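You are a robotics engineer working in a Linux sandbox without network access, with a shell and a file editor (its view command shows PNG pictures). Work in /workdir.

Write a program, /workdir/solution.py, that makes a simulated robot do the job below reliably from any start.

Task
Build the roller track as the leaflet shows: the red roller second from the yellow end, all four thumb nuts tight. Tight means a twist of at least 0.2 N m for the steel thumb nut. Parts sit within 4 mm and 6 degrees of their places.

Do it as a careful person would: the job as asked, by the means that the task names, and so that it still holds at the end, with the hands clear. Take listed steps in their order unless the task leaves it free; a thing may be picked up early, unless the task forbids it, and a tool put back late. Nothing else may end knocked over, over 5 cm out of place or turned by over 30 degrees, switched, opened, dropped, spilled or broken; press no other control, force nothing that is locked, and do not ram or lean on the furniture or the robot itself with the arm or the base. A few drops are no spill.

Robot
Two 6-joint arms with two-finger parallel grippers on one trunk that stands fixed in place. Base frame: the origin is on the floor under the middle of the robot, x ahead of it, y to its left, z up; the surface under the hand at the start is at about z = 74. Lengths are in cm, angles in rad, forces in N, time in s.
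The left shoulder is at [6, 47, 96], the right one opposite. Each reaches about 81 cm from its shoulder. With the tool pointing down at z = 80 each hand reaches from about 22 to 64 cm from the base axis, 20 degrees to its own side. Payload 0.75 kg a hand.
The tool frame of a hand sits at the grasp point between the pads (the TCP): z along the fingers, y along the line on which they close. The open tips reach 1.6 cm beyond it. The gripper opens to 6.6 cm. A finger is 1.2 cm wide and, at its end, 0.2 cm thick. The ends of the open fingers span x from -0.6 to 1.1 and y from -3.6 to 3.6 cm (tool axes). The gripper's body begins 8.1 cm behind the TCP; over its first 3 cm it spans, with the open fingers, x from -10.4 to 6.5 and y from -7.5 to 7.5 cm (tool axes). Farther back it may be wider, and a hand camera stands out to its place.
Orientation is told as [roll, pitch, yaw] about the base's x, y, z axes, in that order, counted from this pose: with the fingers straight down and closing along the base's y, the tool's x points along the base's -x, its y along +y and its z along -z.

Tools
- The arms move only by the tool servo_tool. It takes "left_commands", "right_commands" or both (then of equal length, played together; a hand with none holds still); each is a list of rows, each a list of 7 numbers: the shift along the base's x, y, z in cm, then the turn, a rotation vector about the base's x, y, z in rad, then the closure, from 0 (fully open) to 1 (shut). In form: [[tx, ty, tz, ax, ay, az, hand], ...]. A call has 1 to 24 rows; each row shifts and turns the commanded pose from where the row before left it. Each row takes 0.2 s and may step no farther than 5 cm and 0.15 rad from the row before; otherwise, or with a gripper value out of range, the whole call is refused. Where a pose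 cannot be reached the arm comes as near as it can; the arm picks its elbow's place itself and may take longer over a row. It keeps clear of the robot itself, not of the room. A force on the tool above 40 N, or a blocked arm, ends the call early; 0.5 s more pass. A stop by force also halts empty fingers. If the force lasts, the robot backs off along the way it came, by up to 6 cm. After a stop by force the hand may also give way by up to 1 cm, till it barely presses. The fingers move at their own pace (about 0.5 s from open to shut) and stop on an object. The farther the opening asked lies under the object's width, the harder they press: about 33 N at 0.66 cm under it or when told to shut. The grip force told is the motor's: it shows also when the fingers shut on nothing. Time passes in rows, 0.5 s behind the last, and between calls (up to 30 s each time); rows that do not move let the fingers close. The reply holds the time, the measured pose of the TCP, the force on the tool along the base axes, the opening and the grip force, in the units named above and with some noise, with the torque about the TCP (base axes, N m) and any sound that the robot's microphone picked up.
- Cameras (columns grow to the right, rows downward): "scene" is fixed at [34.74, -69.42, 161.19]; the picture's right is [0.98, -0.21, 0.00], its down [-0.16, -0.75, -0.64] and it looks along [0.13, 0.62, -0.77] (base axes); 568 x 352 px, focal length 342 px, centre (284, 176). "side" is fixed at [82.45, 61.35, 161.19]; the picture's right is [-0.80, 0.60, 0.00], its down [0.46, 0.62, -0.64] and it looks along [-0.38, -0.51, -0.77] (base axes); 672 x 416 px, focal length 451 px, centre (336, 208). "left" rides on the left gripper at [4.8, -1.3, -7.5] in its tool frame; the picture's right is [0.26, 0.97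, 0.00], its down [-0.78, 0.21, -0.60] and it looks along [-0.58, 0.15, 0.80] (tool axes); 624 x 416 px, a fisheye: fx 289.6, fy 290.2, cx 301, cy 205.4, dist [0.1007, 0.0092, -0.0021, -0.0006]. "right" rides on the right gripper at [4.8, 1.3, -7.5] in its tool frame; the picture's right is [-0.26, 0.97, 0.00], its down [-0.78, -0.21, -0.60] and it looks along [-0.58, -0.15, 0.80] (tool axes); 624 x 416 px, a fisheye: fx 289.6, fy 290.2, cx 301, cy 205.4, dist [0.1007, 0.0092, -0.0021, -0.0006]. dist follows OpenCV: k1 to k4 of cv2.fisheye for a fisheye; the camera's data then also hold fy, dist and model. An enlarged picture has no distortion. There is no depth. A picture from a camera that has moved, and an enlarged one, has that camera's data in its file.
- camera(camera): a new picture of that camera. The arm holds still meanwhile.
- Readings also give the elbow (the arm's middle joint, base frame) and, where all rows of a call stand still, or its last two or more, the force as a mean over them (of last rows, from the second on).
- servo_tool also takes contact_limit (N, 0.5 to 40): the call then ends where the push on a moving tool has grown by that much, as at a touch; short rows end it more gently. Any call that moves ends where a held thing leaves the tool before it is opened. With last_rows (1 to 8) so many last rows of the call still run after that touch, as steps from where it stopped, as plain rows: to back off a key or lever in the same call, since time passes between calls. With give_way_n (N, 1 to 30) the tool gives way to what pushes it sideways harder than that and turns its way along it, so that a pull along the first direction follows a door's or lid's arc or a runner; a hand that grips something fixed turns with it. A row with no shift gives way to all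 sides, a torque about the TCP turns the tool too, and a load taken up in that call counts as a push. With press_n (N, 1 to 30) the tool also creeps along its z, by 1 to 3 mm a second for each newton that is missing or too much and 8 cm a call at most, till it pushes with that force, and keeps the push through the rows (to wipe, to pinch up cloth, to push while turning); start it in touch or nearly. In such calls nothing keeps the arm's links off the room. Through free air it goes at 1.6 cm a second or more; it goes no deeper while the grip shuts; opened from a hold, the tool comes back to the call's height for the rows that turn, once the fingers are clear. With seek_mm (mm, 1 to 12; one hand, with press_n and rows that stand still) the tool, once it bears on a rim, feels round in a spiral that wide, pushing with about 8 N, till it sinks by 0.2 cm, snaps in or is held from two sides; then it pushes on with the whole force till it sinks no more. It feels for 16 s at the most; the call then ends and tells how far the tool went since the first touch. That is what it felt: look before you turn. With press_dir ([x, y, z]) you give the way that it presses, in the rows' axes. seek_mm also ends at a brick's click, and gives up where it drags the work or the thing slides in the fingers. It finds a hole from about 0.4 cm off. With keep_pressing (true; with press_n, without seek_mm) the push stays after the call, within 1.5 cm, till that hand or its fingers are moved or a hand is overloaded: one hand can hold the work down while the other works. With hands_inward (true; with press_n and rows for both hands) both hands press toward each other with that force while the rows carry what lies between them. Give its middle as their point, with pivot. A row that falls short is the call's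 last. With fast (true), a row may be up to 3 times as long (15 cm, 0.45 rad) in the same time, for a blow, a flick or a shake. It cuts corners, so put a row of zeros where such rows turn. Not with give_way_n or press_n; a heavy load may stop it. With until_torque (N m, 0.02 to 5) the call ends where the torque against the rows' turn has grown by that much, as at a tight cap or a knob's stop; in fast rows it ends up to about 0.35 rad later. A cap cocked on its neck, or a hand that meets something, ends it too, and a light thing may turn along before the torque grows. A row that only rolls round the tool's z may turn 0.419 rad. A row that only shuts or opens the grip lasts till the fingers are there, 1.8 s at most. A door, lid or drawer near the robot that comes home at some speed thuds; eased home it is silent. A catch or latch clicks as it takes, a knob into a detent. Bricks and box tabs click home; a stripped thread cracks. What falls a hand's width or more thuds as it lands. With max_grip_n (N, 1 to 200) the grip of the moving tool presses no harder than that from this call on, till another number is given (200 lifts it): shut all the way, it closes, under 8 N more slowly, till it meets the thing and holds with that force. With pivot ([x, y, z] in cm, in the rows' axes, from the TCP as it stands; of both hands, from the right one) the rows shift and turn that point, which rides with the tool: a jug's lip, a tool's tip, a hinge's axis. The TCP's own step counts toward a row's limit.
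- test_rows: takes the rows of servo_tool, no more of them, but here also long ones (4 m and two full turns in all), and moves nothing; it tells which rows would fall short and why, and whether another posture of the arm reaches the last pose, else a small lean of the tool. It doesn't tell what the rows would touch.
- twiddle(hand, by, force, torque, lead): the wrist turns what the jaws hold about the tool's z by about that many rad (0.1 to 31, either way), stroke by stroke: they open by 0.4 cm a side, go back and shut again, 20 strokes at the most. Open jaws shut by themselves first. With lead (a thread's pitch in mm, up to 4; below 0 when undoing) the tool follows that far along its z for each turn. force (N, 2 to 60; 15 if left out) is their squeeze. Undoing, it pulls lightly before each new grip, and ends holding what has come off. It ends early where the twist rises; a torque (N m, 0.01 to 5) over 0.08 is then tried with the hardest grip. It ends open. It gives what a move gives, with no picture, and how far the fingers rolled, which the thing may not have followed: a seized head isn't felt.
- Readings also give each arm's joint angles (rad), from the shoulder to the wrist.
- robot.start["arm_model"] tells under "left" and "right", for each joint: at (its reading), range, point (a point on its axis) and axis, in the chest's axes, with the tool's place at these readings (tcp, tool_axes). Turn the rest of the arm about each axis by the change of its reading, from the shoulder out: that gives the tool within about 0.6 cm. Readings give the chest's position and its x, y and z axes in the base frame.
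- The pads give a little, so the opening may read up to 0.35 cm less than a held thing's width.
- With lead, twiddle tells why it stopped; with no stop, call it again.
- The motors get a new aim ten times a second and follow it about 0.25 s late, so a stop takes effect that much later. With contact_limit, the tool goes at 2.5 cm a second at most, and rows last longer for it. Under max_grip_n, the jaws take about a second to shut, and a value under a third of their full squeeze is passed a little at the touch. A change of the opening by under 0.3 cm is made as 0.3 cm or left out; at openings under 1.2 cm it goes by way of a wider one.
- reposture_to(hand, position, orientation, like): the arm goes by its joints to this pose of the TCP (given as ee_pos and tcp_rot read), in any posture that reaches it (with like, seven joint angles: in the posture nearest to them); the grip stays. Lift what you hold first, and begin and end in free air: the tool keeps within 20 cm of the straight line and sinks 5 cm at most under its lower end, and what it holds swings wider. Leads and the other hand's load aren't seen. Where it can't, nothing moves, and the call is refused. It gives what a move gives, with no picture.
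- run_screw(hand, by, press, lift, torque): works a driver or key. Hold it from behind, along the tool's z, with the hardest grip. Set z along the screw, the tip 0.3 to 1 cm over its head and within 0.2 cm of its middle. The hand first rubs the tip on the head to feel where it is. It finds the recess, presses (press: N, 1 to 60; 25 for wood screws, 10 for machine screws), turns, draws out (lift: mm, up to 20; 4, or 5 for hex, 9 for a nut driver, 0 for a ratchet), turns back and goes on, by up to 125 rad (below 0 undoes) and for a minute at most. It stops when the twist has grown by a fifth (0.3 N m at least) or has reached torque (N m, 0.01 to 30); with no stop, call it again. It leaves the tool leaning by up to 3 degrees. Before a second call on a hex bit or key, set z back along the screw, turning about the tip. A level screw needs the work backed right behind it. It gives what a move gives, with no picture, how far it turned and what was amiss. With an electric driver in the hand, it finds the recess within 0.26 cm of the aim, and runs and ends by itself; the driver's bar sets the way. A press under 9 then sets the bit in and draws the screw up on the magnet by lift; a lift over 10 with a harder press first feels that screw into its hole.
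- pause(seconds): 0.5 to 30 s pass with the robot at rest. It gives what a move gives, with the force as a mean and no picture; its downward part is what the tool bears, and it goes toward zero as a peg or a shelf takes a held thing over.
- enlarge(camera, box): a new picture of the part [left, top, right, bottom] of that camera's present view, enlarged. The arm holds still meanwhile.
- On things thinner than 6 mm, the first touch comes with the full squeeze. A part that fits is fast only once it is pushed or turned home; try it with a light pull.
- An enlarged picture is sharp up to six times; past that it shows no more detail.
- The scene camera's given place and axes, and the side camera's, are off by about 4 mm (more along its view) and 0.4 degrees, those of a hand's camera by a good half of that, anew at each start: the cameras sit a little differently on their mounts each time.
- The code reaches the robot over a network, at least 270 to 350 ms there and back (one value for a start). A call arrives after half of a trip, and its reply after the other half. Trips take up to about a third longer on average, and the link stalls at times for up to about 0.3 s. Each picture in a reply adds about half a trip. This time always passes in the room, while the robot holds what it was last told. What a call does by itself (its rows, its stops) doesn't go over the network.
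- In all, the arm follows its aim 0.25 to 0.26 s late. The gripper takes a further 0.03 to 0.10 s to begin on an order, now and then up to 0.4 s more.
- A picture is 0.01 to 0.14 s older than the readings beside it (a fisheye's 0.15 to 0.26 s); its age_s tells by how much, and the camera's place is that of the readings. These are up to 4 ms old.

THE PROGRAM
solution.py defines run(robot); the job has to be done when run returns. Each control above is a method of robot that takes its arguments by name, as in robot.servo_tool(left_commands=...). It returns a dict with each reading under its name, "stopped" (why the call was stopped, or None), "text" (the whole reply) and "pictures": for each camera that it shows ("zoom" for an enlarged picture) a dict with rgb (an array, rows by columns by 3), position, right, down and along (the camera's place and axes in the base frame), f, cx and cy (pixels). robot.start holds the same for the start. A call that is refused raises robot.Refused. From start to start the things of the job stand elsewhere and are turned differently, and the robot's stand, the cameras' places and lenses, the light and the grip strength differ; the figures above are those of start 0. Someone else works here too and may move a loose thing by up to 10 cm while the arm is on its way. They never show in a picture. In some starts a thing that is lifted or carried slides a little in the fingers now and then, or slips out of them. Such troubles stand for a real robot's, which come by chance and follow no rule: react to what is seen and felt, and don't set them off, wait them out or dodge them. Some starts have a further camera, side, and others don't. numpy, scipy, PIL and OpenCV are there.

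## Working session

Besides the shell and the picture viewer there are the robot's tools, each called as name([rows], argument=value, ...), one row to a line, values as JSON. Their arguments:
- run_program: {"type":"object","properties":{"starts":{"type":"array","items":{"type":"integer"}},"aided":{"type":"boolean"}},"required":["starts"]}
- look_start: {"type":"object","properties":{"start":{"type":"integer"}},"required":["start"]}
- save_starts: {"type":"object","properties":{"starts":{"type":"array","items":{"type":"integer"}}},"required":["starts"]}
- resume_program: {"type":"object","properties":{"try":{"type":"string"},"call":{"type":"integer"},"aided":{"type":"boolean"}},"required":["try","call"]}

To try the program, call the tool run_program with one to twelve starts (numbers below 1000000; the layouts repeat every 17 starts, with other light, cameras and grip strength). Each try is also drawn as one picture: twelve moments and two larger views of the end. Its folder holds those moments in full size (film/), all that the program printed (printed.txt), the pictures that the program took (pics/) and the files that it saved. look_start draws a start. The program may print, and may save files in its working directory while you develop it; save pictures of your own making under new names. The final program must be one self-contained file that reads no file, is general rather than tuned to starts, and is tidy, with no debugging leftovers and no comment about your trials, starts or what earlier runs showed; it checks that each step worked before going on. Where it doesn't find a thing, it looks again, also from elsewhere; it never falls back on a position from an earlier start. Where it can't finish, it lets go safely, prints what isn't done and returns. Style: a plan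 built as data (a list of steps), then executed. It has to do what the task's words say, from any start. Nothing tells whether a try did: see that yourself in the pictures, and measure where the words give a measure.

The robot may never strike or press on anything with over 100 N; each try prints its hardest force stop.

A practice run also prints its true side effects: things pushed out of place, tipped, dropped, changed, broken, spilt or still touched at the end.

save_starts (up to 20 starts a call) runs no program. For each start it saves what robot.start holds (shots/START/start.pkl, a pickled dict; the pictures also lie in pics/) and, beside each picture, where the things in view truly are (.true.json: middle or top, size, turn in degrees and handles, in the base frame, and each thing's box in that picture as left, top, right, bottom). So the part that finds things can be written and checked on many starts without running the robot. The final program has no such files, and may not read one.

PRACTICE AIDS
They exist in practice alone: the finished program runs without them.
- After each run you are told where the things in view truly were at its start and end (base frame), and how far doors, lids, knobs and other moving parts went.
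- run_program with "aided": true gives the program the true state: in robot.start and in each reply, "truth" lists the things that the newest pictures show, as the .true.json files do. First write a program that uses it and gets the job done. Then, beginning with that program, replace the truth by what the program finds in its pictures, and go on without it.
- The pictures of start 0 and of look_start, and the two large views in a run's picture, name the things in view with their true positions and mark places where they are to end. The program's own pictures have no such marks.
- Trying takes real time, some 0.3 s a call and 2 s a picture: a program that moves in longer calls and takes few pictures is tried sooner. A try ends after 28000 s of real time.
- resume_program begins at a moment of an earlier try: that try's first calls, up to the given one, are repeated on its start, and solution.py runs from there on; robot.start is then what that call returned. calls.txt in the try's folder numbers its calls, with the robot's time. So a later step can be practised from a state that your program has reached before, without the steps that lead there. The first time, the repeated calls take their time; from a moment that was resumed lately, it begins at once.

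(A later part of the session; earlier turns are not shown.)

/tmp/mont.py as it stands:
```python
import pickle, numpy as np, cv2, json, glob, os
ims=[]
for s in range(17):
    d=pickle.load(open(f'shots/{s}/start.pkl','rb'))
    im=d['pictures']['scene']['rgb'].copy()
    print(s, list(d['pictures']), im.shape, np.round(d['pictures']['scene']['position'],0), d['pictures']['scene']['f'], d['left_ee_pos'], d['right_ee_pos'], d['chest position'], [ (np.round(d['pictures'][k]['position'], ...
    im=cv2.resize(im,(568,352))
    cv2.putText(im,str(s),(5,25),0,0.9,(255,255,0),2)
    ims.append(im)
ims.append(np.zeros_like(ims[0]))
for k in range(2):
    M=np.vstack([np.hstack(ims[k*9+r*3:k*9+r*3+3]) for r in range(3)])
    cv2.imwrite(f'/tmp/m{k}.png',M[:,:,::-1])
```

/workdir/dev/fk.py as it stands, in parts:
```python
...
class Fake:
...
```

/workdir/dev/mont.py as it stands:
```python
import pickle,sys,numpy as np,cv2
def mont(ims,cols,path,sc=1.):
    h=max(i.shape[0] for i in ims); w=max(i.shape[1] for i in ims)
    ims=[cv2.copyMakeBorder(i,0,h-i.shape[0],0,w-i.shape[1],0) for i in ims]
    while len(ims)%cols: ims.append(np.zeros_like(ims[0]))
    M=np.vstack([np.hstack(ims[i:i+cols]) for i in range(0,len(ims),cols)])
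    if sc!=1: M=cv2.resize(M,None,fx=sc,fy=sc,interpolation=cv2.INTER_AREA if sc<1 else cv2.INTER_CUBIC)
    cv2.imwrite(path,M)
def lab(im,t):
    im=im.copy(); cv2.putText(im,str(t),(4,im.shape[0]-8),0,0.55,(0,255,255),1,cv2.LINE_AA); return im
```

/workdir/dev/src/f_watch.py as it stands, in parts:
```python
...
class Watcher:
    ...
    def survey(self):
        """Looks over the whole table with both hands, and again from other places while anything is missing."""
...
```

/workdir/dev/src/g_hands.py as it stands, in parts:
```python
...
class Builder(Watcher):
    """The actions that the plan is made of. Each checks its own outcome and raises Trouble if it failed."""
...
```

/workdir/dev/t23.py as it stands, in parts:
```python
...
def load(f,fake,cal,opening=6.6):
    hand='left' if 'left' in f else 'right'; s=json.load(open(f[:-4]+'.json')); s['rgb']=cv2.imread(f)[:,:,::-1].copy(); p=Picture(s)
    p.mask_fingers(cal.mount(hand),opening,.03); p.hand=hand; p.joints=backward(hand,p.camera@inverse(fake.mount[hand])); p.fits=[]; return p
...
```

```bash
cd /workdir/dev && cat src/g_hands.py
```

```text
# ---------------------------------------------------------------- handling

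STROKE = 2.7
TIGHT = 0.2
WRIST_FRICTION = 0.05
# Poses from the frame's middle (x, y, z, yaw) that show it well once it stands near.
NEAR_VIEWS = ((0, 10, 18, 0), (0, 18, 14, -1.57))


class Builder(Watcher):
    """The actions that the plan is made of. Each checks its own outcome and raises Trouble if it failed."""

    def hover(self, hand, tool, least):
        """Brings the open hand over a pose, clear of all things, and takes a picture from there."""
        arm, rise = self.rig.arms[hand], clear_rise(tool, least, self.bench.heights())
        self.park(self.rig.arms[OTHER[hand]])
        arm.order_opening(FULL_OPENING)
        arm.follow(arm.route(within_reach(hand, shifted(tool, rise * Z)), EMPTY_HEIGHT))
        return arm.look()

    def grip(self, arm, part, take):
        """Lowers the hand round a part and shuts it."""
        kind, held = part.kind, inverse(take) @ part.placed
        width = np.ptp(carry(held, kind.hull())[:, 1]) if kind.round_about is None else kind.size[1]
        fingers = carry(take, hand_points(width + 1.3))
        cramped = np.any(cell_values(self.bench.heights(part), fingers) > fingers[:, 2] + 1.0)
        arm.open_to(min(width + (0.7 if cramped else 1.3), FULL_OPENING))
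        for rise, tolerance in ((kind.size[2] / 2 - kind.tips + 1.5, 0.25), (0, 0.16)):
            arm.move(shifted(take, rise * Z))
            arm.settle(shifted(take, rise * Z), tolerance, tries=2)
        arm.open_to(0)
        report("   opening", "%.2f" % arm.opening, self.rig.reply[arm.hand + "_gripper_force"], 10 * (arm.tool - take)[:3, 3])
        if abs(arm.opening - kind.gripped - width + kind.size[1]) > 0.14:
            raise Trouble(f"the grip on the {kind.name} failed")
        part.held, part.holder, part.taken, part.opening = inverse(arm.tool) @ part.placed, arm, arm.tool, arm.opening
        part.held[1, 3] = 0

    def take(self, part, target, mounting=False):
        """Grips a part so that it can be left at the target; gives the arm and the tool's pose there."""
        kind, hold = part.kind, self.bench.best_hold(part, part.placed, target, mounting)
        if hold is None:
            raise Trouble(f"no hand can carry the {kind.name} there")
        report("TAKE", kind.name, hold.hand, "%.2f" % hold.cost, part.placed[:3, 3], "to", target[:3, 3], "mounting" * mounting)
        picture, examined = self.hover(hold.hand, hold.take, 4.5), self.in_doubt(part)
        seen = self.see_part(picture, part, part.placed, 0.42, 0.6, 0.2)
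        if seen is not None and (examined or self.stands_upright(picture, kind, seen)):
            arm, take = self.rig.arms[hold.hand], seen @ inverse(part.placed) @ hold.take
            part.placed = seen
            self.grip(arm, part, take)
            picture = self.look_at_held(arm, part)
            holes = self.holes_shown(picture, kind, inverse(self.calibration.mount(arm.hand)) @ part.held)
            if examined or kind is NUT or kind is RAIL and not mounting or holes > 0.2:
                return arm, hold.leave
            self.let_go(arm, part, 1.0)
        self.doubts.append(part.placed[:2, 3])
        raise Trouble(f"the {kind.name} does not lie as it did")

    def put_right(self, part):
        """Looks at a part from all sides, and turns it upright if it has tipped over."""
        for _ in range(6):
            lie = ON_END if part.kind is END_STOP and abs(part.placed[2, 0]) > 0.9 else self.examine(part)
            if lie == UPRIGHT:
                return
            hold = lie and self.bench.turning_hold(part, lie)
            if hold is None:
                break
            self.turn_over(part, hold)
        raise Trouble(f"the {part.kind.name} cannot be set upright")

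    def put_all_right(self):
        for part in self.bench.parts:
            if not part.mounted and self.in_doubt(part):
                self.put_right(part)

    def turn_over(self, part, hold):
        arm = self.rig.arms[hold.hand]
        report("TURN", part.kind.name, hold.hand, "%.2f" % hold.cost, hold.take[:3, 3], hold.take[:3, 2], hold.leave[:3, 3], hold.leave[:3, 2])
        self.hover(hold.hand, hold.take, 6.0)
        self.grip(arm, part, hold.take)
        self.carry_to(arm, part, shifted(hold.leave, CLEARANCE * Z))
        self.touch_down(arm, part, hold.leave)
        part.placed, part.held = arm.tool @ part.held, None
        arm.open_to(arm.opening + 0.9)
        arm.move(shifted(arm.tool, -3 * arm.tool[:3, 2]), 0.7)
        self.withdraw(arm, arm.opening)

    def withdraw(self, arm, opening):
        arm.open_to(opening)
        arm.move(within_reach(arm.hand, shifted(arm.tool, 4.5 * Z)))

    def let_go(self, arm, part, gap):
        part.placed, part.held = part.kind.upright(arm.tool @ part.held), None
        self.withdraw(arm, part.kind.size[1] + gap)

    def look_at_held(self, arm, part):
        if abs(arm.opening - part.opening) > 0.5:
            raise Trouble(f"the {part.kind.name} has slipped out of the hand")
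        picture = arm.look()
        self.see_held(picture, part)
        return picture

    def carry_to(self, arm, part, goal):
        tools = self.bench.low_way(arm, part, goal)
        report("   carry", len(tools), np.array([tool[2, 3] for tool in tools]))
        first, last = within_reach(arm.hand, tools[0]), within_reach(arm.hand, tools[-1])
        arm.follow(arm.line(arm.tool, first, 1.5) + arm.through(tools[1:]) + arm.line(last, goal, 1.5))

    def bring_over(self, arm, part, leave, rise):
        """Carries the held part to above its target, and measures there how it sits in the hand."""
        self.carry_to(arm, part, within_reach(arm.hand, shifted(leave, rise * Z)))
        return self.look_at_held(arm, part)

    @staticmethod
    def aim(part, target, leave):
        """The tool's pose, near the planned one, that puts the held part on its target."""
        kind, now = part.kind, leave @ part.held
        if kind.round_about is None:
            wanted = max((target @ spin for spin, _ in kind.spins()), key=lambda placed: dot(placed[:3, 0], now[:3, 0]))
        else:
            mine, its = now[:3, kind.round_about], target[:3, kind.round_about]
            wanted = pose(target[:3, 3], rotation(np.cross(mine, its) * np.sign(dot(mine, its))) @ now[:3, :3])
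        if np.linalg.norm(rotation_vector(wanted[:3, :3] @ now[:3, :3].T)) > 0.3:
            raise Trouble(f"the {kind.name} has swung too far in the hand")
        return wanted @ inverse(part.held)

    def touch_down(self, arm, part, goal):
        arm.move(shifted(goal, 0.6 * Z))
        for depth in (0.1, 0.3):
            arm.move(shifted(goal, -depth * Z), 0.7, touching=True)
            report("   lay", 10 * (arm.tool - goal)[:3, 3], arm.lead * 1000)
        if arm.tool[2, 3] > goal[2, 3] + 0.8:
            raise Trouble(f"something is in the way of the {part.kind.name}")
        arm.relax()

    def lay_down(self, arm, part, target, leave):
        self.bring_over(arm, part, leave, CLEARANCE + 0.3)
        self.touch_down(arm, part, self.aim(part, target, leave))
        self.let_go(arm, part, 1.0)

    def transfer(self, part, target):
        """Takes a part from the table and lays it down elsewhere on it."""
        arm, leave = self.take(part, target)
        self.lay_down(arm, part, target, leave)
        arm.open_to(FULL_OPENING)
        laid = flat(*part.placed[:2, 3], heading(part.placed), target[2, 3])
        part.placed = self.see_part(arm.look(), part, laid, 0.42)
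        if part.placed is None:
            raise Trouble(f"the {part.kind.name} does not lie where it was laid")

    def make_ready(self, part):
        """Lays a part where it is out of the frame's way, and where the hand that will mount it can take it."""
        for _ in range(4):
            now = self.bench.ready_cost(part, part.placed)
            cost, spot = self.bench.next_spot(part) if now > 1.5 else (np.inf, None)
            if cost >= now:
                break
            self.transfer(part, spot)
        if self.bench.ready_cost(part, part.placed) == np.inf:
            raise Trouble(f"the {part.kind.name} cannot be brought within reach")

    def lay_ready(self, kind):
        for part in sorted(self.bench.loose(kind), key=lambda part: part.placed[0, 3]):
            self.make_ready(part)

    def wiggle(self, arm, goal, radius, turn):
        """Circles round a pose that lies below the touch, and turns to and fro."""
        path = []
        for share in np.linspace(0, 1, 17):
            angle, size = 2.5 * 2 * np.pi * share, min(1, 0.45 + share, 10 * (1 - share))
            offset = size * radius * np.array([np.cos(angle), np.sin(angle), 0])
            swung = pose(goal[:3, 3] + offset, rotation(size * turn * np.sin(angle / 1.25) * Z) @ goal[:3, :3])
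            path.append(self.calibration.joints(arm.hand, swung))
        arm.follow(path, touching=True)

    def line_up(self, arm, part, leave):
        """Holds the part just above its seat."""
        kind, seat = part.kind, self.bench.seat_of(part)
        for _ in range(3):
            goal = self.aim(part, seat, leave)
            above = shifted(goal, (kind.entry + 0.4) * Z)
            arm.move(above)
            arm.settle(above, 0.11, kind.size[0] / 3, 5)
            self.look_at_held(arm, part)
            if np.linalg.norm((self.aim(part, seat, leave) - goal)[:3, 3]) < 0.15:
                break

    def height_over_seat(self, arm, part):
        """How far the higher end of the held part is seen to be above its seat."""
        self.look_at_held(arm, part)
        placed = arm.tool @ part.held
        return placed[2, 3] + part.kind.span * abs(placed[2, 0]) - self.bench.seat_of(part)[2, 3]

    def press_in(self, arm, part, leave):
        """Lowers the held part onto its pins or into its slots; tells whether it has gone home."""
        kind, seat = part.kind, self.bench.seat_of(part)
        for depth, enough in ((kind.entry - 0.7, kind.entry - 0.26), (-0.15, 0.35))[kind is NUT:]:
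            offset = depth * Z
            arm.move(shifted(self.aim(part, seat, leave), offset), 1.0, touching=True)
            for radius in (0.2, 0.28, 0.35, 0.42, None):
                height = self.height_over_seat(arm, part)
                report("   insert", kind.name, "%.1f" % depth, radius, round(height - max(depth, 0), 2), 10 * (arm.tool @ part.held - seat)[:2, 3], arm.lead * 1000)
                if height < enough:
                    break
                if radius is None:
                    return False
                # A soft arm that presses down also slides outward, so the circle is shifted against that.
                goal = self.aim(part, seat, leave)
                offset = offset + np.clip((goal - arm.tool)[:3, 3], -0.25, 0.25) * (1, 1, 0)
                self.wiggle(arm, shifted(goal, offset), radius, radius / 10)
                self.calibration.loosen_frame(0.04, 0.002)
        arm.relax()
        return True

    def set_in(self, arm, part, leave):
        kind = part.kind
        rise = 5.3 if kind is NUT else kind.entry + 2.0
        for _ in range(3):
            if not self.check_frame(self.bring_over(arm, part, leave, rise)):
                arm.move(within_reach(arm.hand, shifted(leave, (rise + 3) * Z + 6 * leave[:3, 0])))
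                self.check_frame(self.look_at_held(arm, part))
            self.line_up(arm, part, leave)
            self.unsure = part
            if self.press_in(arm, part, leave):
                return self.let_go(arm, part, 0.7)
        raise Trouble(f"the {kind.name} does not go in")

    def check_seated(self, pictures, part):
        if not self.is_seated(pictures, part):
            self.unsure, part.mounted, part.tight = part, False, False
            raise Trouble(f"the {part.kind.name} is not in its place")

    def mount(self, part):
        self.make_ready(part)
        arm, leave = self.take(part, self.bench.seat_of(part), mounting=True)
        self.set_in(arm, part, leave)
        part.mounted = True
        arm.open_to(FULL_OPENING)
        picture = arm.look()
        self.calibration.loosen_frame(0.03, 0.002)
        self.check_frame(picture)
        self.check_seated([picture], part)

    def straddle(self, arm, part, clearance, behind=0.0):
        """Sets the upright fingers round a nut on its stud, with their tips this far above the rail."""
        axes = rotation(np.cross(arm.tool[:3, 2], -Z)) @ arm.tool[:3, :3]
        place = carry(self.calibration.frame(), np.r_[part.seat[:2, 3], RAIL_TOP + clearance + FINGERTIP])
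        goal = pose(place - behind * axes[:, 0], axes)
        report("   straddle", 10 * (arm.tool - goal)[:3, 3])
        if np.linalg.norm((arm.tool - goal)[:3, 3] * (1, 1, 0.7)) > 0.17:
            arm.move(goal)
            arm.settle(goal, 0.13, 1.0)
            arm.relax()

    def wind_back(self, arm, angle):
        """Lifts the hand off the nut and turns it to a wrist angle."""
        self.withdraw(arm, 4.2)
        arm.fix_command()
        arm.roll(angle)

    def run_down(self, arm, part):
        """Spins a nut down, stroke by stroke, until it meets the rail."""
        self.wind_back(arm, -STROKE)
        for _ in range(10):
            self.straddle(arm, part, 0.6)
            arm.order_opening(0)
            stopped = arm.roll(STROKE, 0.245, until_torque=0.1)
            report("   stroke", stopped, "%.2f %.2f" % (arm.joints[5], arm.opening), self.rig.reply[arm.hand + "_ft_torque"])
            if stopped or abs(arm.opening - NUT.gripped) > 0.3:
                return
            arm.order_opening(4.2)
            arm.roll(-STROKE)

    def snug(self, arm, part):
        """Turns a nut on in short steps; gives the twist that it bore."""
        self.wind_back(arm, -0.5)
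        self.straddle(arm, part, 0.35, 0.15)
        arm.order_opening(0)
        twists = [0.0]
        for angle in -0.5 + 0.06 * np.arange(1, 13):
            if arm.roll(angle, rest=3) or abs(arm.opening - NUT.gripped) > 0.14:
                break
            twists.append(self.rig.reply[arm.hand + "_ft_torque"][2] - WRIST_FRICTION)
            if min(twists[-2:]) > 1.3 * TIGHT:
                break
        report("   snug", [round(each, 2) for each in twists], self.rig.reply[arm.hand + "_gripper_force"], arm.opening)
        return max(map(min, zip(twists, twists[1:])), default=0.0)

    def tighten(self, part):
        seat = self.bench.seat_of(part)
        hold = self.bench.best_hold(part, seat, seat, mounting=True)
        if hold is None:
            raise Trouble("no hand reaches the thumb nut")
        arm, twist = self.rig.arms[hold.hand], 0.0
        self.check_frame(self.hover(hold.hand, hold.take, 4.5))
        for margin in (1.2, 1.15, 1.1, 1.0):
            if twist < TIGHT / 2:
                self.run_down(arm, part)
            twist = max(twist, self.snug(arm, part))
            if twist >= margin * TIGHT:
                break
        self.withdraw(arm, 4.2)
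        if twist < TIGHT:
            raise Trouble("the thumb nut does not get tight")
        part.tight = True
        arm.open_to(FULL_OPENING)
        picture = arm.look()
        self.check_frame(picture)
        self.check_seated([picture], part)

    def wall_grip(self, hand):
        """The tool's pose, in the frame's axes, that pinches the near wall on this hand's side."""
        frame, heights, points = self.calibration.frame(), self.bench.heights(), hand_points(3.8)
        end, near = np.sign(frame[1, 0]) * SIDE[hand], -np.sign(frame[0, 1])
        pinch = pose((STUD_X * end, 8.65 * near, WALL_TOP - 1.4), rotation(np.pi / 2 * (1 + end) * Z))
        options = [pinch @ pose(axes=rotation(tilt * Y) @ ONTO) for tilt in np.arange(0, -0.7, -0.1)]
        return min(options, key=lambda grip: self.bench.tool_cost(hand, frame @ grip, heights, points) + 3 * grip[2, 2])

    def slide_frame(self, grips):
        """Slides the gripped frame along its way."""
        frame = self.calibration.frame()
        for place in self.bench.way[1:]:
            start, count = frame, int(np.linalg.norm((place - frame)[:2, 3]) / 4) + 1
            for share in np.linspace(0, 1, count + 1)[1:]:
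                frame = between(start, place, share)
                self.calibration.put_frame(frame, 0.4, 0.02)
                paths = {arm: [arm.joints] + arm.line(arm.tool, frame @ grip, 1.0) for arm, grip in grips.items()}
                self.rig.play({arm: np.add(path, arm.lead) for arm, path in paths.items()}, touching=True)
                if any(np.linalg.norm((arm.tool - frame @ grip)[:3, 3]) > 2 for arm, grip in grips.items()):
                    raise Trouble("the frame does not follow")

    def draw_frame(self):
        """Pinches the frame's near wall with both hands and draws it to the front of the table."""
        bench, arms = self.bench, self.rig.arms.values()
        self.survey()
        if any(bench.in_lane(part, part.placed) for part in bench.parts if not part.mounted) \
                or np.linalg.norm((self.calibration.frame() - bench.way[0])[:2, 3]) > 1.5:
            raise Trouble("the frame's way is not free")
        grips = {arm: self.wall_grip(arm.hand) for arm in arms}
        for arm in arms:
            arm.order_opening(3.8)
            arm.follow(arm.route(within_reach(arm.hand, shifted(self.calibration.frame() @ grips[arm], 7 * Z)), 90))
            self.check_frame(arm.look())
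        frame = self.calibration.frame()
        for rise in (3.9, 3.9, 0, 0):
            self.rig.move({arm: shifted(frame @ grips[arm], rise * Z) for arm in arms}, 2.0)
        try:
            for arm in arms:
                arm.open_to(0)
            if any(abs(arm.opening - 2.25) > 0.3 for arm in arms):
                raise Trouble("the grip on the frame failed")
            self.slide_frame({arm: inverse(frame) @ arm.tool for arm in arms})
        finally:
            self.rig.play({arm: arm.commands([arm.joints]) for arm in arms})
            for arm in arms:
                arm.open_to(4.2)
            self.rig.move({arm: within_reach(arm.hand, shifted(arm.tool, 9 * Z)) for arm in arms}, 2.5)
        bench.lane[:] = 0
        if sum(self.check_frame(picture) for picture in self.frame_views(NEAR_VIEWS)) < 2 or not bench.frame_is_near():
            raise Trouble("the frame has not come near enough")

    def inspect(self):
        """Looks at the finished track from both sides."""
        pictures = list(self.frame_views(NEAR_VIEWS + ((-6, 6, 16, 0),)))
        for picture in pictures:
            self.check_frame(picture)
        for part in self.bench.parts:
            self.check_seated(pictures, part)

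    def free_hands(self):
        """Lays down what is still held where it was taken from, and moves both hands out of the way."""
        for part in self.bench.parts:
            if part.held is not None:
                arm = part.holder
                self.doubts.append((arm.tool @ part.held)[:2, 3])
                try:
                    if abs(arm.opening - part.opening) < 0.5:
                        self.carry_to(arm, part, within_reach(arm.hand, shifted(part.taken, (CLEARANCE + 1) * Z)))
                        self.touch_down(arm, part, part.taken)
                finally:
                    part.held = None
        for arm in self.rig.arms.values():
            if arm.tool[2, 3] < EMPTY_HEIGHT + 3:
                self.withdraw(arm, min(max(arm.opening, 2.4) + 1.0, FULL_OPENING))
            arm.order_opening(FULL_OPENING)
        for arm in self.rig.arms.values():
            self.park(arm)
```

```bash
cd /workdir/runs/032_start2010 && ls; ls pics | wc -l; wc -l calls.txt; cut -c1-220 calls.txt | sed -n 130,260p; cat ../../dev/m.py ../../dev/fk.py
```

```text
calls.txt
film
film.png
pics
printed.txt
solution.py
452
703 calls.txt
130 260.1 s camera
131 266.6 s servo_tool
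132 266.9 s camera
133 268.4 s servo_tool
134 269.5 s servo_tool
135 271.1 s servo_tool
136 272.4 s servo_tool
137 272.7 s camera
138 278.6 s servo_tool
139 281.4 s servo_tool
140 281.8 s camera
141 283.3 s servo_tool
142 284.3 s servo_tool
143 285.3 s servo_tool
144 286.4 s servo_tool
145 288.5 s servo_tool
146 290.1 s servo_tool
147 291.4 s servo_tool
148 291.7 s camera
149 297.4 s servo_tool
150 302.4 s servo_tool
151 302.8 s camera
152 304.3 s servo_tool
153 305.4 s servo_tool
154 306.4 s servo_tool
155 307.8 s servo_tool
156 309.1 s servo_tool
157 309.4 s camera
158 315.1 s servo_tool
159 315.4 s camera
160 316.7 s servo_tool
161 318.0 s servo_tool
162 319.0 s servo_tool
163 320.0 s servo_tool
164 321.1 s servo_tool
165 322.8 s servo_tool
166 324.4 s servo_tool
167 324.8 s camera
168 330.9 s servo_tool
169 335.9 s servo_tool
170 336.2 s camera
171 337.9 s servo_tool
172 338.9 s servo_tool
173 340.5 s servo_tool
174 341.5 s servo_tool
175 342.6 s servo_tool
176 343.9 s servo_tool
177 344.2 s camera
178 350.1 s servo_tool
179 351.4 s servo_tool
180 351.7 s camera
181 353.0 s servo_tool
182 354.6 s servo_tool
183 355.7 s servo_tool
184 356.7 s servo_tool
185 358.8 s servo_tool
186 360.5 s servo_tool
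187 361.8 s servo_tool
188 362.1 s camera
189 367.8 s servo_tool
190 371.6 s servo_tool
191 371.9 s camera
192 373.6 s servo_tool
193 374.7 s servo_tool
194 375.9 s servo_tool
195 377.1 s servo_tool
196 377.5 s camera
197 382.2 s servo_tool
198 382.5 s camera
199 383.8 s servo_tool
200 384.8 s servo_tool
201 386.1 s servo_tool
202 387.1 s servo_tool
203 388.4 s servo_tool
204 390.0 s servo_tool
205 391.7 s servo_tool
206 392.0 s camera
207 398.4 s servo_tool
208 398.8 s camera
209 400.4 s servo_tool
210 401.5 s servo_tool
211 402.5 s servo_tool
212 404.0 s servo_tool
213 405.2 s servo_tool
214 405.5 s camera
215 409.4 s servo_tool
216 410.7 s servo_tool
217 412.3 s servo_tool
218 416.6 s servo_tool
219 417.6 s reposture_to
220 418.7 s reposture_to
221 420.5 s servo_tool
222 420.9 s camera
223 422.7 s servo_tool
224 423.0 s camera
225 424.9 s servo_tool
226 425.2 s camera
227 428.0 s servo_tool
228 428.3 s camera
229 430.1 s servo_tool
230 430.5 s camera
231 432.3 s servo_tool
232 432.6 s camera
233 435.7 s servo_tool
234 438.5 s servo_tool
235 438.8 s camera
236 440.6 s servo_tool
237 441.0 s camera
238 442.8 s servo_tool
239 443.1 s camera
240 446.0 s servo_tool
241 446.3 s camera
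242 448.2 s servo_tool
243 448.5 s camera
244 450.3 s servo_tool
245 450.6 s camera
246 469.8 s servo_tool
247 470.1 s camera
248 471.6 s servo_tool
249 473.2 s servo_tool
250 477.3 s servo_tool
251 478.3 s reposture_to
252 479.4 s reposture_to
253 481.2 s servo_tool
254 481.6 s camera
255 483.4 s servo_tool
256 483.7 s camera
257 485.8 s servo_tool
258 486.1 s camera
259 488.9 s servo_tool
260 489.2 s camera
# m.py run cols scale name...
import sys,cv2,numpy as np,glob
d,n,sc=sys.argv[1],int(sys.argv[2]),float(sys.argv[3]); ims=[]
for a in sys.argv[4:]:
    f=(glob.glob(f'/workdir/runs/{d}/pics/{a}*.png')+glob.glob(f'/workdir/runs/{d}/film/{a}*.png'))[0]
    im=cv2.resize(cv2.imread(f),None,fx=sc,fy=sc,interpolation=cv2.INTER_AREA); cv2.putText(im,f.split('/')[-1],(4,14),0,.5,(0,255,255),1); ims.append(im)
h=max(i.shape[0] for i in ims); w=max(i.shape[1] for i in ims)
ims=[np.pad(i,((0,h-i.shape[0]),(0,w-i.shape[1]),(0,0))) for i in ims]
while len(ims)%n: ims.append(ims[0]*0)
cv2.imwrite('/tmp/v.png',np.vstack([np.hstack(ims[i:i+n]) for i in range(0,len(ims),n)]))
# fake robot that replays the pictures of an unaided run (valid as long as the program looks in the same order)
from ld import *
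import ld,json
def rep(*a): print(*a)
ld.report=rep
class Fake:
    class Refused(Exception): pass
    def __init__(s,run):
        n=int(run.split('start')[1]); s.start=pickle.load(open(f'/workdir/shots/{n}/start.pkl','rb')); s.reply=dict(s.start)
        s.files=[f for f in sorted(glob.glob(f'/workdir/runs/{run}/pics/*.png'),key=lambda f:int(f.split('/')[-1].split('_')[0])) if '/000_' not in f]
        s.mount={h:inverse(read_tool(s.start,h))@Picture(s.start['pictures'][h]).camera for h in HANDS}; s.pics=[]
    def move(s,**k): return {**s.reply,'stopped':None}
    servo_tool=reposture_to=move
    def camera(s,camera):
        f=s.files.pop(0); assert camera in f,(f,camera); shot=json.load(open(f[:-4]+'.json')); shot['rgb']=cv2.imread(f)[:,:,::-1].copy()
        T=Picture(shot).camera@inverse(s.mount[camera]); s.reply={**s.reply,camera+'_ee_pos':T[:3,3],camera+'_tcp_rot':Rotation.from_matrix(T[:3,:3]@DOWN).as_euler('xyz')}
        return {**s.reply,'pictures':{camera:shot},'stopped':None}
def showmap(w):
    H=np.maximum(w.bench.heights(),w.bench.ground); im=cv2.applyColorMap((np.clip((H-74)/8,0,1)**.5*255).astype(np.uint8),2); im[w.bench.table==0]//=3
    return im[::-1,::-1].copy()
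if __name__=='__main__':
    b=Builder(Fake(sys.argv[1])); keep=[]
    ts=b.take_stock
    def ts2(P,t): keep.append(list(P)); ts(P,t); print([(p.kind.name,None if p.placed is None else p.placed[:3,3].round(1).tolist()) for p in b.bench.parts])
    b.take_stock=ts2; b.survey(); cv2.imwrite('/tmp/v.png',cv2.resize(showmap(b),None,fx=2,fy=2))
    del b.take_stock
```

View /workdir/runs/032_start2010/film.png

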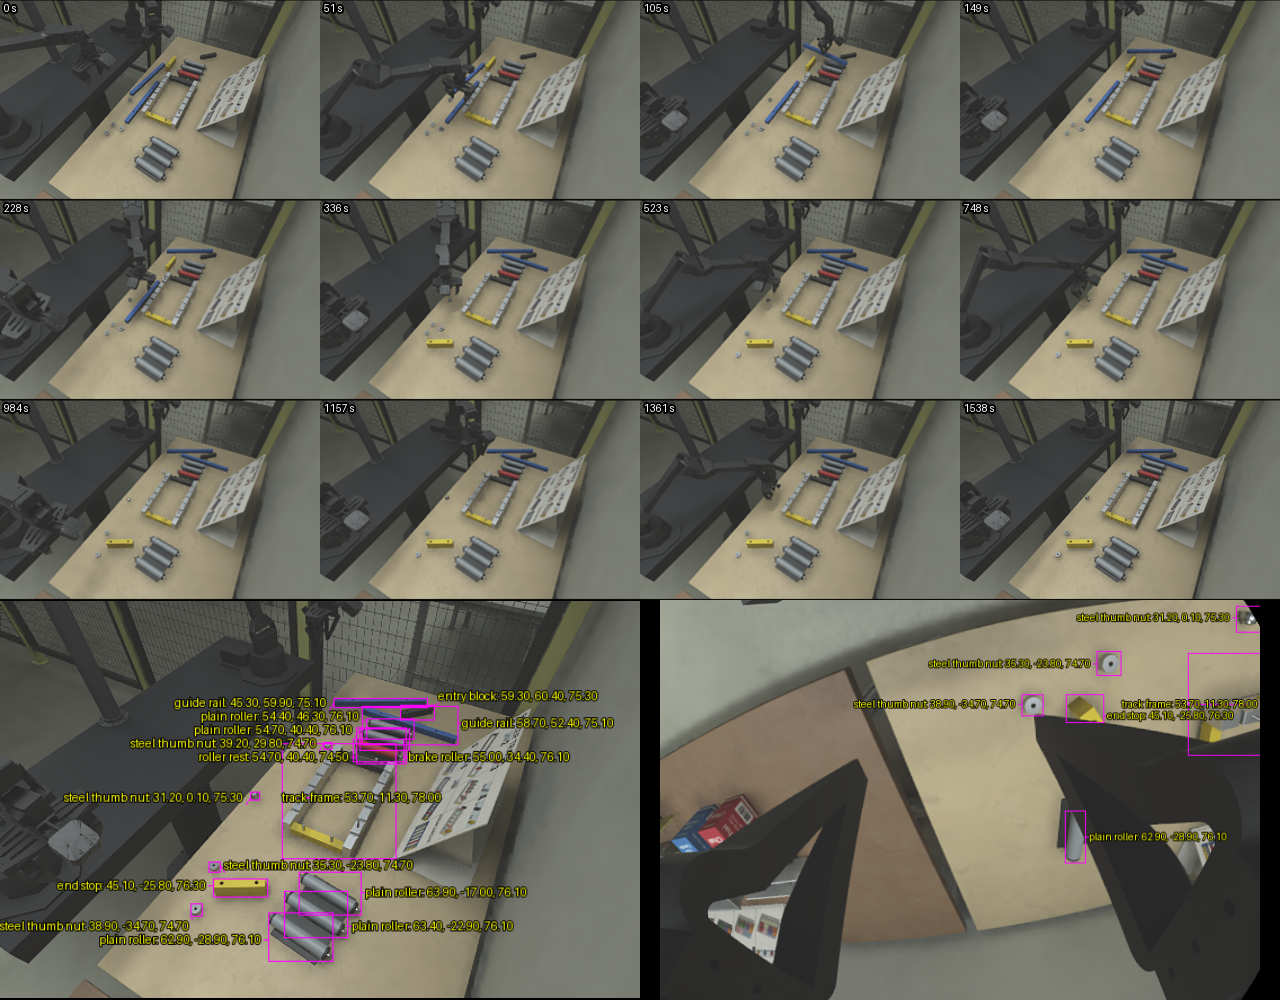

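```bash
cd /workdir/runs/032_start2010 && awk '{printf "%s:%s:%s ", $1,$2,substr($4,1,3)}' calls.txt | cut -d' ' -f246-420 | fold -w 200; echo; ls pics | grep png | tr '\n' ' ' | fold -w 200; cat pics/070_*.json; cat ../../dev/ld.py
```

```text
246:469.8:ser 247:470.1:cam 248:471.6:ser 249:473.2:ser 250:477.3:ser 251:478.3:rep 252:479.4:rep 253:481.2:ser 254:481.6:cam 255:483.4:ser 256:483.7:cam 257:485.8:ser 258:486.1:cam 259:488.9:ser 260:
489.2:cam 261:491.0:ser 262:491.4:cam 263:493.2:ser 264:493.5:cam 265:496.5:ser 266:499.4:ser 267:499.7:cam 268:501.5:ser 269:501.9:cam 270:503.7:ser 271:504.0:cam 272:506.8:ser 273:507.1:cam 274:509.
0:ser 275:509.3:cam 276:511.1:ser 277:511.4:cam 278:523.2:ser 279:523.5:cam 280:529.0:ser 281:529.3:cam 282:534.7:ser 283:535.0:cam 284:540.4:ser 285:540.8:cam 286:552.2:ser 287:554.5:ser 288:559.5:se
r 289:559.8:cam 290:561.3:ser 291:562.7:ser 292:563.7:ser 293:564.8:ser 294:566.2:ser 295:567.5:ser 296:573.1:ser 297:575.4:ser 298:576.6:ser 299:577.6:ser 300:578.6:ser 301:579.7:ser 302:580.9:ser 30
3:583.0:ser 304:584.0:ser 305:585.7:ser 306:589.9:ser 307:594.5:ser 308:594.9:cam 309:600.3:ser 310:600.7:cam 311:606.1:ser 312:606.4:cam 313:611.8:ser 314:612.2:cam 315:626.8:ser 316:627.1:cam 317:62
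8.5:ser 318:629.8:ser 319:630.8:ser 320:632.0:ser 321:633.1:ser 322:634.3:ser 323:638.2:ser 324:639.2:ser 325:643.3:ser 326:644.8:ser 327:646.6:ser 328:647.6:ser 329:648.7:ser 330:650.3:ser 331:652.0:
ser 332:656.4:ser 333:657.5:rep 334:658.6:rep 335:660.5:ser 336:660.8:cam 337:662.6:ser 338:663.0:cam 339:664.8:ser 340:665.1:cam 341:668.0:ser 342:668.3:cam 343:670.1:ser 344:670.5:cam 345:672.3:ser 
346:672.6:cam 347:675.6:ser 348:678.5:ser 349:678.8:cam 350:680.6:ser 351:681.0:cam 352:682.8:ser 353:683.1:cam 354:686.0:ser 355:686.3:cam 356:688.1:ser 357:688.5:cam 358:690.3:ser 359:690.6:cam 360:
705.9:ser 361:706.2:cam 362:711.6:ser 363:712.0:cam 364:717.4:ser 365:717.7:cam 366:723.2:ser 367:723.5:cam 368:737.1:ser 369:742.1:ser 370:742.5:cam 371:747.9:ser 372:748.2:cam 373:753.6:ser 374:754.
0:cam 375:759.5:ser 376:759.8:cam 377:774.1:ser 378:774.4:cam 379:775.8:ser 380:777.3:ser 381:778.7:ser 382:779.9:ser 383:780.9:ser 384:782.2:ser 385:786.2:ser 386:787.3:ser 387:788.5:ser 388:792.6:se
r 389:794.0:ser 390:795.9:ser 391:796.9:ser 392:798.0:ser 393:799.6:ser 394:801.4:ser 395:805.8:ser 396:806.9:rep 397:808.0:rep 398:809.9:ser 399:810.2:cam 400:812.0:ser 401:812.3:cam 402:814.1:ser 40
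3:814.5:cam 404:817.3:ser 405:817.6:cam 406:819.6:ser 407:819.9:cam 408:821.7:ser 409:822.0:cam 410:825.1:ser 411:827.9:ser 412:828.2:cam 413:830.1:ser 414:830.4:cam 415:832.2:ser 416:832.5:cam 417:83
5.4:ser 418:835.7:cam 419:837.5:ser 420:837.9:cam

000_left.png 000_right.png 000_scene.png 000_side.png 006_left.png 008_left.png 010_left.png 013_left.png 015_left.png 017_left.png 021_right.png 024_right.png 026_right.png 029_right.png 031_right.pn
g 033_right.png 036_right.png 039_right.png 043_left.png 046_left.png 050_left.png 058_left.png 062_left.png 072_left.png 076_left.png 084_left.png 094_left.png 096_left.png 098_left.png 100_left.png 
103_left.png 105_left.png 109_right.png 111_right.png 113_right.png 115_right.png 118_right.png 120_right.png 124_left.png 126_left.png 129_left.png 131_left.png 135_left.png 143_left.png 147_left.png
 156_left.png 158_left.png 163_left.png 167_left.png 175_left.png 179_right.png 185_right.png 188_right.png 196_right.png 200_left.png 207_left.png 210_left.png 219_left.png 222_right.png 228_right.pn
g 230_right.png 238_right.png 241_right.png 247_right.png 256_left.png 258_left.png 260_left.png 262_left.png 264_left.png 266_left.png 269_right.png 271_right.png 274_right.png 276_right.png 278_righ
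t.png 280_right.png 283_left.png 290_left.png 292_left.png 294_left.png 296_left.png 298_left.png 300_left.png 304_right.png 306_right.png 308_right.png 310_right.png 312_right.png 314_right.png 317_r
ight.png 319_right.png 321_right.png 323_right.png 328_left.png 348_right.png 350_right.png 352_right.png 354_right.png 357_right.png 378_left.png 380_left.png 382_left.png 384_left.png 386_left.png 3
88_left.png 391_right.png 393_right.png 395_right.png 397_right.png 399_right.png 401_right.png 404_right.png 406_right.png 408_right.png 410_right.png 413_right.png 416_right.png 418_right.png 420_ri
ght.png 422_right.png 444_left.png 446_left.png 448_left.png 450_left.png 452_left.png 454_left.png 457_right.png 460_right.png 462_right.png 464_right.png 466_right.png 468_right.png 470_right.png 47
2_right.png 474_right.png 476_right.png 480_right.png 482_right.png 484_right.png 486_right.png 488_right.png 507_left.png 509_left.png 511_left.png 513_left.png 515_left.png 517_left.png 520_right.pn
g 522_right.png 524_right.png 526_right.png 529_right.png 531_right.png 533_right.png 535_right.png 537_right.png 539_right.png 543_right.png 545_right.png 547_right.png 549_right.png 551_right.png 56
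9_right.png 571_right.png 573_right.png 575_right.png 577_right.png 591_left.png 593_left.png 595_left.png 598_left.png 600_left.png 602_left.png 605_right.png 607_right.png 609_right.png 611_right.pn
g 613_right.png 615_right.png 617_right.png 619_right.png 621_right.png 623_right.png 629_left.png 631_left.png 633_left.png 635_left.png 639_right.png 655_left.png 657_left.png 659_left.png 661_left.
png 663_left.png 665_left.png 668_right.png 670_right.png 672_right.png 674_right.png 676_right.png 678_right.png 680_right.png 682_right.png 684_right.png 687_right.png 689_right.png 704_left.png 706
_left.png 708_left.png 710_left.png 712_left.png 714_left.png 717_right.png 719_right.png 721_right.png 723_right.png 725_right.png 727_right.png 731_left.png 733_left.png 735_left.png 737_left.png 74
0_left.png 742_left.png 744_left.png 746_left.png 750_right.png import glob,pickle,sys,time
for f in sorted(glob.glob('/workdir/dev/src/*.py')): exec(compile(open(f).read(),f,'exec'))
from mont import *
np.set_printoptions(precision=2,suppress=True,linewidth=200)
def draw(p,shape,T,obst=(),sc=1,im=None,col=(255,0,255)):
    if im is None:
        im=np.clip(p.rgb,0,255).astype(np.uint8)[:,:,::-1].copy(); 
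        im=cv2.resize(im,None,fx=sc,fy=sc,interpolation=cv2.INTER_CUBIC)
        cs,_=cv2.findContours(cv2.resize(p.blind,None,fx=sc,fy=sc,interpolation=0),cv2.RETR_LIST,cv2.CHAIN_APPROX_SIMPLE); cv2.drawContours(im,cs,-1,(0,200,0),1)
    if shape is not None:
        o=Outline(p,shape,T,obst)
        for u in o.pixels: cv2.circle(im,tuple(np.round(((u+.5)*sc-.5)*16).astype(int)),9,col,-1,cv2.LINE_AA,4)
    return im
def plot(series,w=900,h=260,title=''):
    im=np.full((h,w,3),255,np.uint8); lo=min(np.min(s) for s in series); hi=max(np.max(s) for s in series)+1e-9
    for s,c in zip(series,[(0,0,0),(0,0,255),(255,0,0),(0,160,0),(200,0,200),(0,150,200)]):
        P=np.c_[np.linspace(30,w-10,len(s)),h-15-(np.array(s)-lo)/(hi-lo)*(h-30)].astype(np.int32); cv2.polylines(im,[P],False,c,1,cv2.LINE_AA)
        for p in P: cv2.circle(im,tuple(p),2,c,-1)
    cv2.putText(im,'%.1f %s'%(hi,title),(0,12),0,.45,(0,0,0)); cv2.putText(im,'%.1f'%lo,(0,h-3),0,.45,(0,0,0)); return imcat: 'pics/070_*.json': No such file or directory
```

```bash
cd /workdir/dev && ls ../shots | tr '\n' ' '; ls ../runs/032_start2010/film; cat ../runs/032_start2010/pics/480_right.json 2>/dev/null | head -c 900; ls ../runs/032_start2010/pics | grep -v png | head; python - <<'P'
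import pickle
s=pickle.load(open('/workdir/shots/0/start.pkl','rb'))
for j in s['arm_model']['right']['joints'] if 'joints' in s['arm_model']['right'] else [s['arm_model']['right']]: print(j)
P
```

```text
0 1 10 1000 1001 1002 1003 1004 1005 1006 1007 1008 1009 1010 1011 11 12 13 14 15 16 2 3 4 5 6 7 8 9 00_0s.png
01_51s.png
02_105s.png
03_149s.png
04_228s.png
05_336s.png
06_523s.png
07_748s.png
08_984s.png
09_1157s.png
10_1361s.png
11_1538s.png
{"position": [32.16, 7.15, 87.96], "right": [0.9975, -0.0701, 0.0057], "down": [-0.0588, -0.7873, 0.6139], "along": [-0.0386, -0.6127, -0.7894], "f": 289.6, "cx": 301.0, "cy": 205.4, "fy": 290.2, "dist": [0.1007, 0.0092, -0.0021, -0.0006], "model": "fisheye", "age_s": 0.207}000_left.json
000_right.json
000_scene.json
000_side.json
006_left.json
008_left.json
010_left.json
013_left.json
015_left.json
017_left.json
{'at': [0.6901, 0.04852, 0.0, 1.653, 0.00175, 1.45246, 0.68522], 'range': [[-3.05433, 3.05433], [-1.81514, 1.22173], [0.0, 0.0], [0.03491, 3.10669], [-3.05433, 3.05433], [-1.8326, 2.19911], [-3.05433, 3.05433]], 'point': [[6.0, -47.0, -4.8], [6.0, -47.0, 0.0], [6.0, -47.0, 0.0], [11.71, -42.29, 29.68], [27.0, -29.66, 27.07], [34.65, -23.35, 25.76], [34.54, -23.42, 15.29]], 'axis': [[0.0, 0.0, 1.0], [-0.6366, 0.7712, 0.0], [0.0, 0.0, 0.0], [-0.6366, 0.7712, 0.0], [0.7646, 0.6311, -0.1304], [-0.6364, 0.7714, 0.0018], [-0.0107, -0.0065, -0.9999]], 'slides': [False, False, False, False, False, False, False], 'tcp': [34.44, -23.48, 5.79], 'tool_axes': [[-0.9999, -0.0037, 0.0099], [-0.0038, 1.0, -0.0065], [-0.0099, -0.0065, -0.9999]]}
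```

save_starts(starts=[2002,2009,2010])

```text
shots/2002: start.pkl, pics/000_scene.true.json, pics/000_right.true.json, pics/000_left.true.json, pics/000_side.true.json
shots/2009: start.pkl, pics/000_scene.true.json, pics/000_right.true.json, pics/000_left.true.json, pics/000_side.true.json
shots/2010: start.pkl, pics/000_scene.true.json, pics/000_right.true.json, pics/000_left.true.json, pics/000_side.true.json
```

```bash
cd /workdir/dev && cat > z1.py <<'P'
from fk import *
import ld
ld.report=lambda *a:None
b=Builder(Fake('032_start2010')); b.survey()
pickle.dump((b.calibration.__dict__,{k:v for k,v in b.bench.__dict__.items() if k not in('parts','calibration')},[p.placed for p in b.bench.parts]),open('/tmp/s2010.pkl','wb'))
print(b.calibration.state[:6],b.calibration.state[18:24])
P
time python z1.py; python m.py 032_start2010 4 0.6 480_ 482_ 484_ 486_ 488_ 543_ 545_ 547_ 549_ 551_ 569_ 577_
```

```text
Traceback (most recent call last):
  File "/workdir/dev/z1.py", line 4, in <module>
    b=Builder(Fake('032_start2010')); b.survey()
                                      ~~~~~~~~^^
  File "/workdir/dev/src/f_watch.py", line 341, in survey
    self.park(self.rig.arms[OTHER[hand]])
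    ~~~~~~~~~^^^^^^^^^^^^^^^^^^^^^^^^^^^^
  File "/workdir/dev/src/f_watch.py", line 197, in park
    arm.follow(arm.route(rest, EMPTY_HEIGHT, 4.8))
    ~~~~~~~~~~^^^^^^^^^^^^^^^^^^^^^^^^^^^^^^^^^^^^
  File "/workdir/dev/src/d_arm.py", line 237, in follow
    self.rig.play({self: self.commands(path)}, touching)
    ~~~~~~~~~~~~~^^^^^^^^^^^^^^^^^^^^^^^^^^^^^^^^^^^^^^^
  File "/workdir/dev/src/d_arm.py", line 326, in play
    self.break_off(commands, "an arm has not followed its way")
    ~~~~~~~~~~~~~~^^^^^^^^^^^^^^^^^^^^^^^^^^^^^^^^^^^^^^^^^^^^^
  File "/workdir/dev/src/d_arm.py", line 332, in break_off
    raise Trouble(reason)
ld.Trouble: an arm has not followed its way

real	0m0.612s
user	0m0.665s
sys	0m0.065s
```

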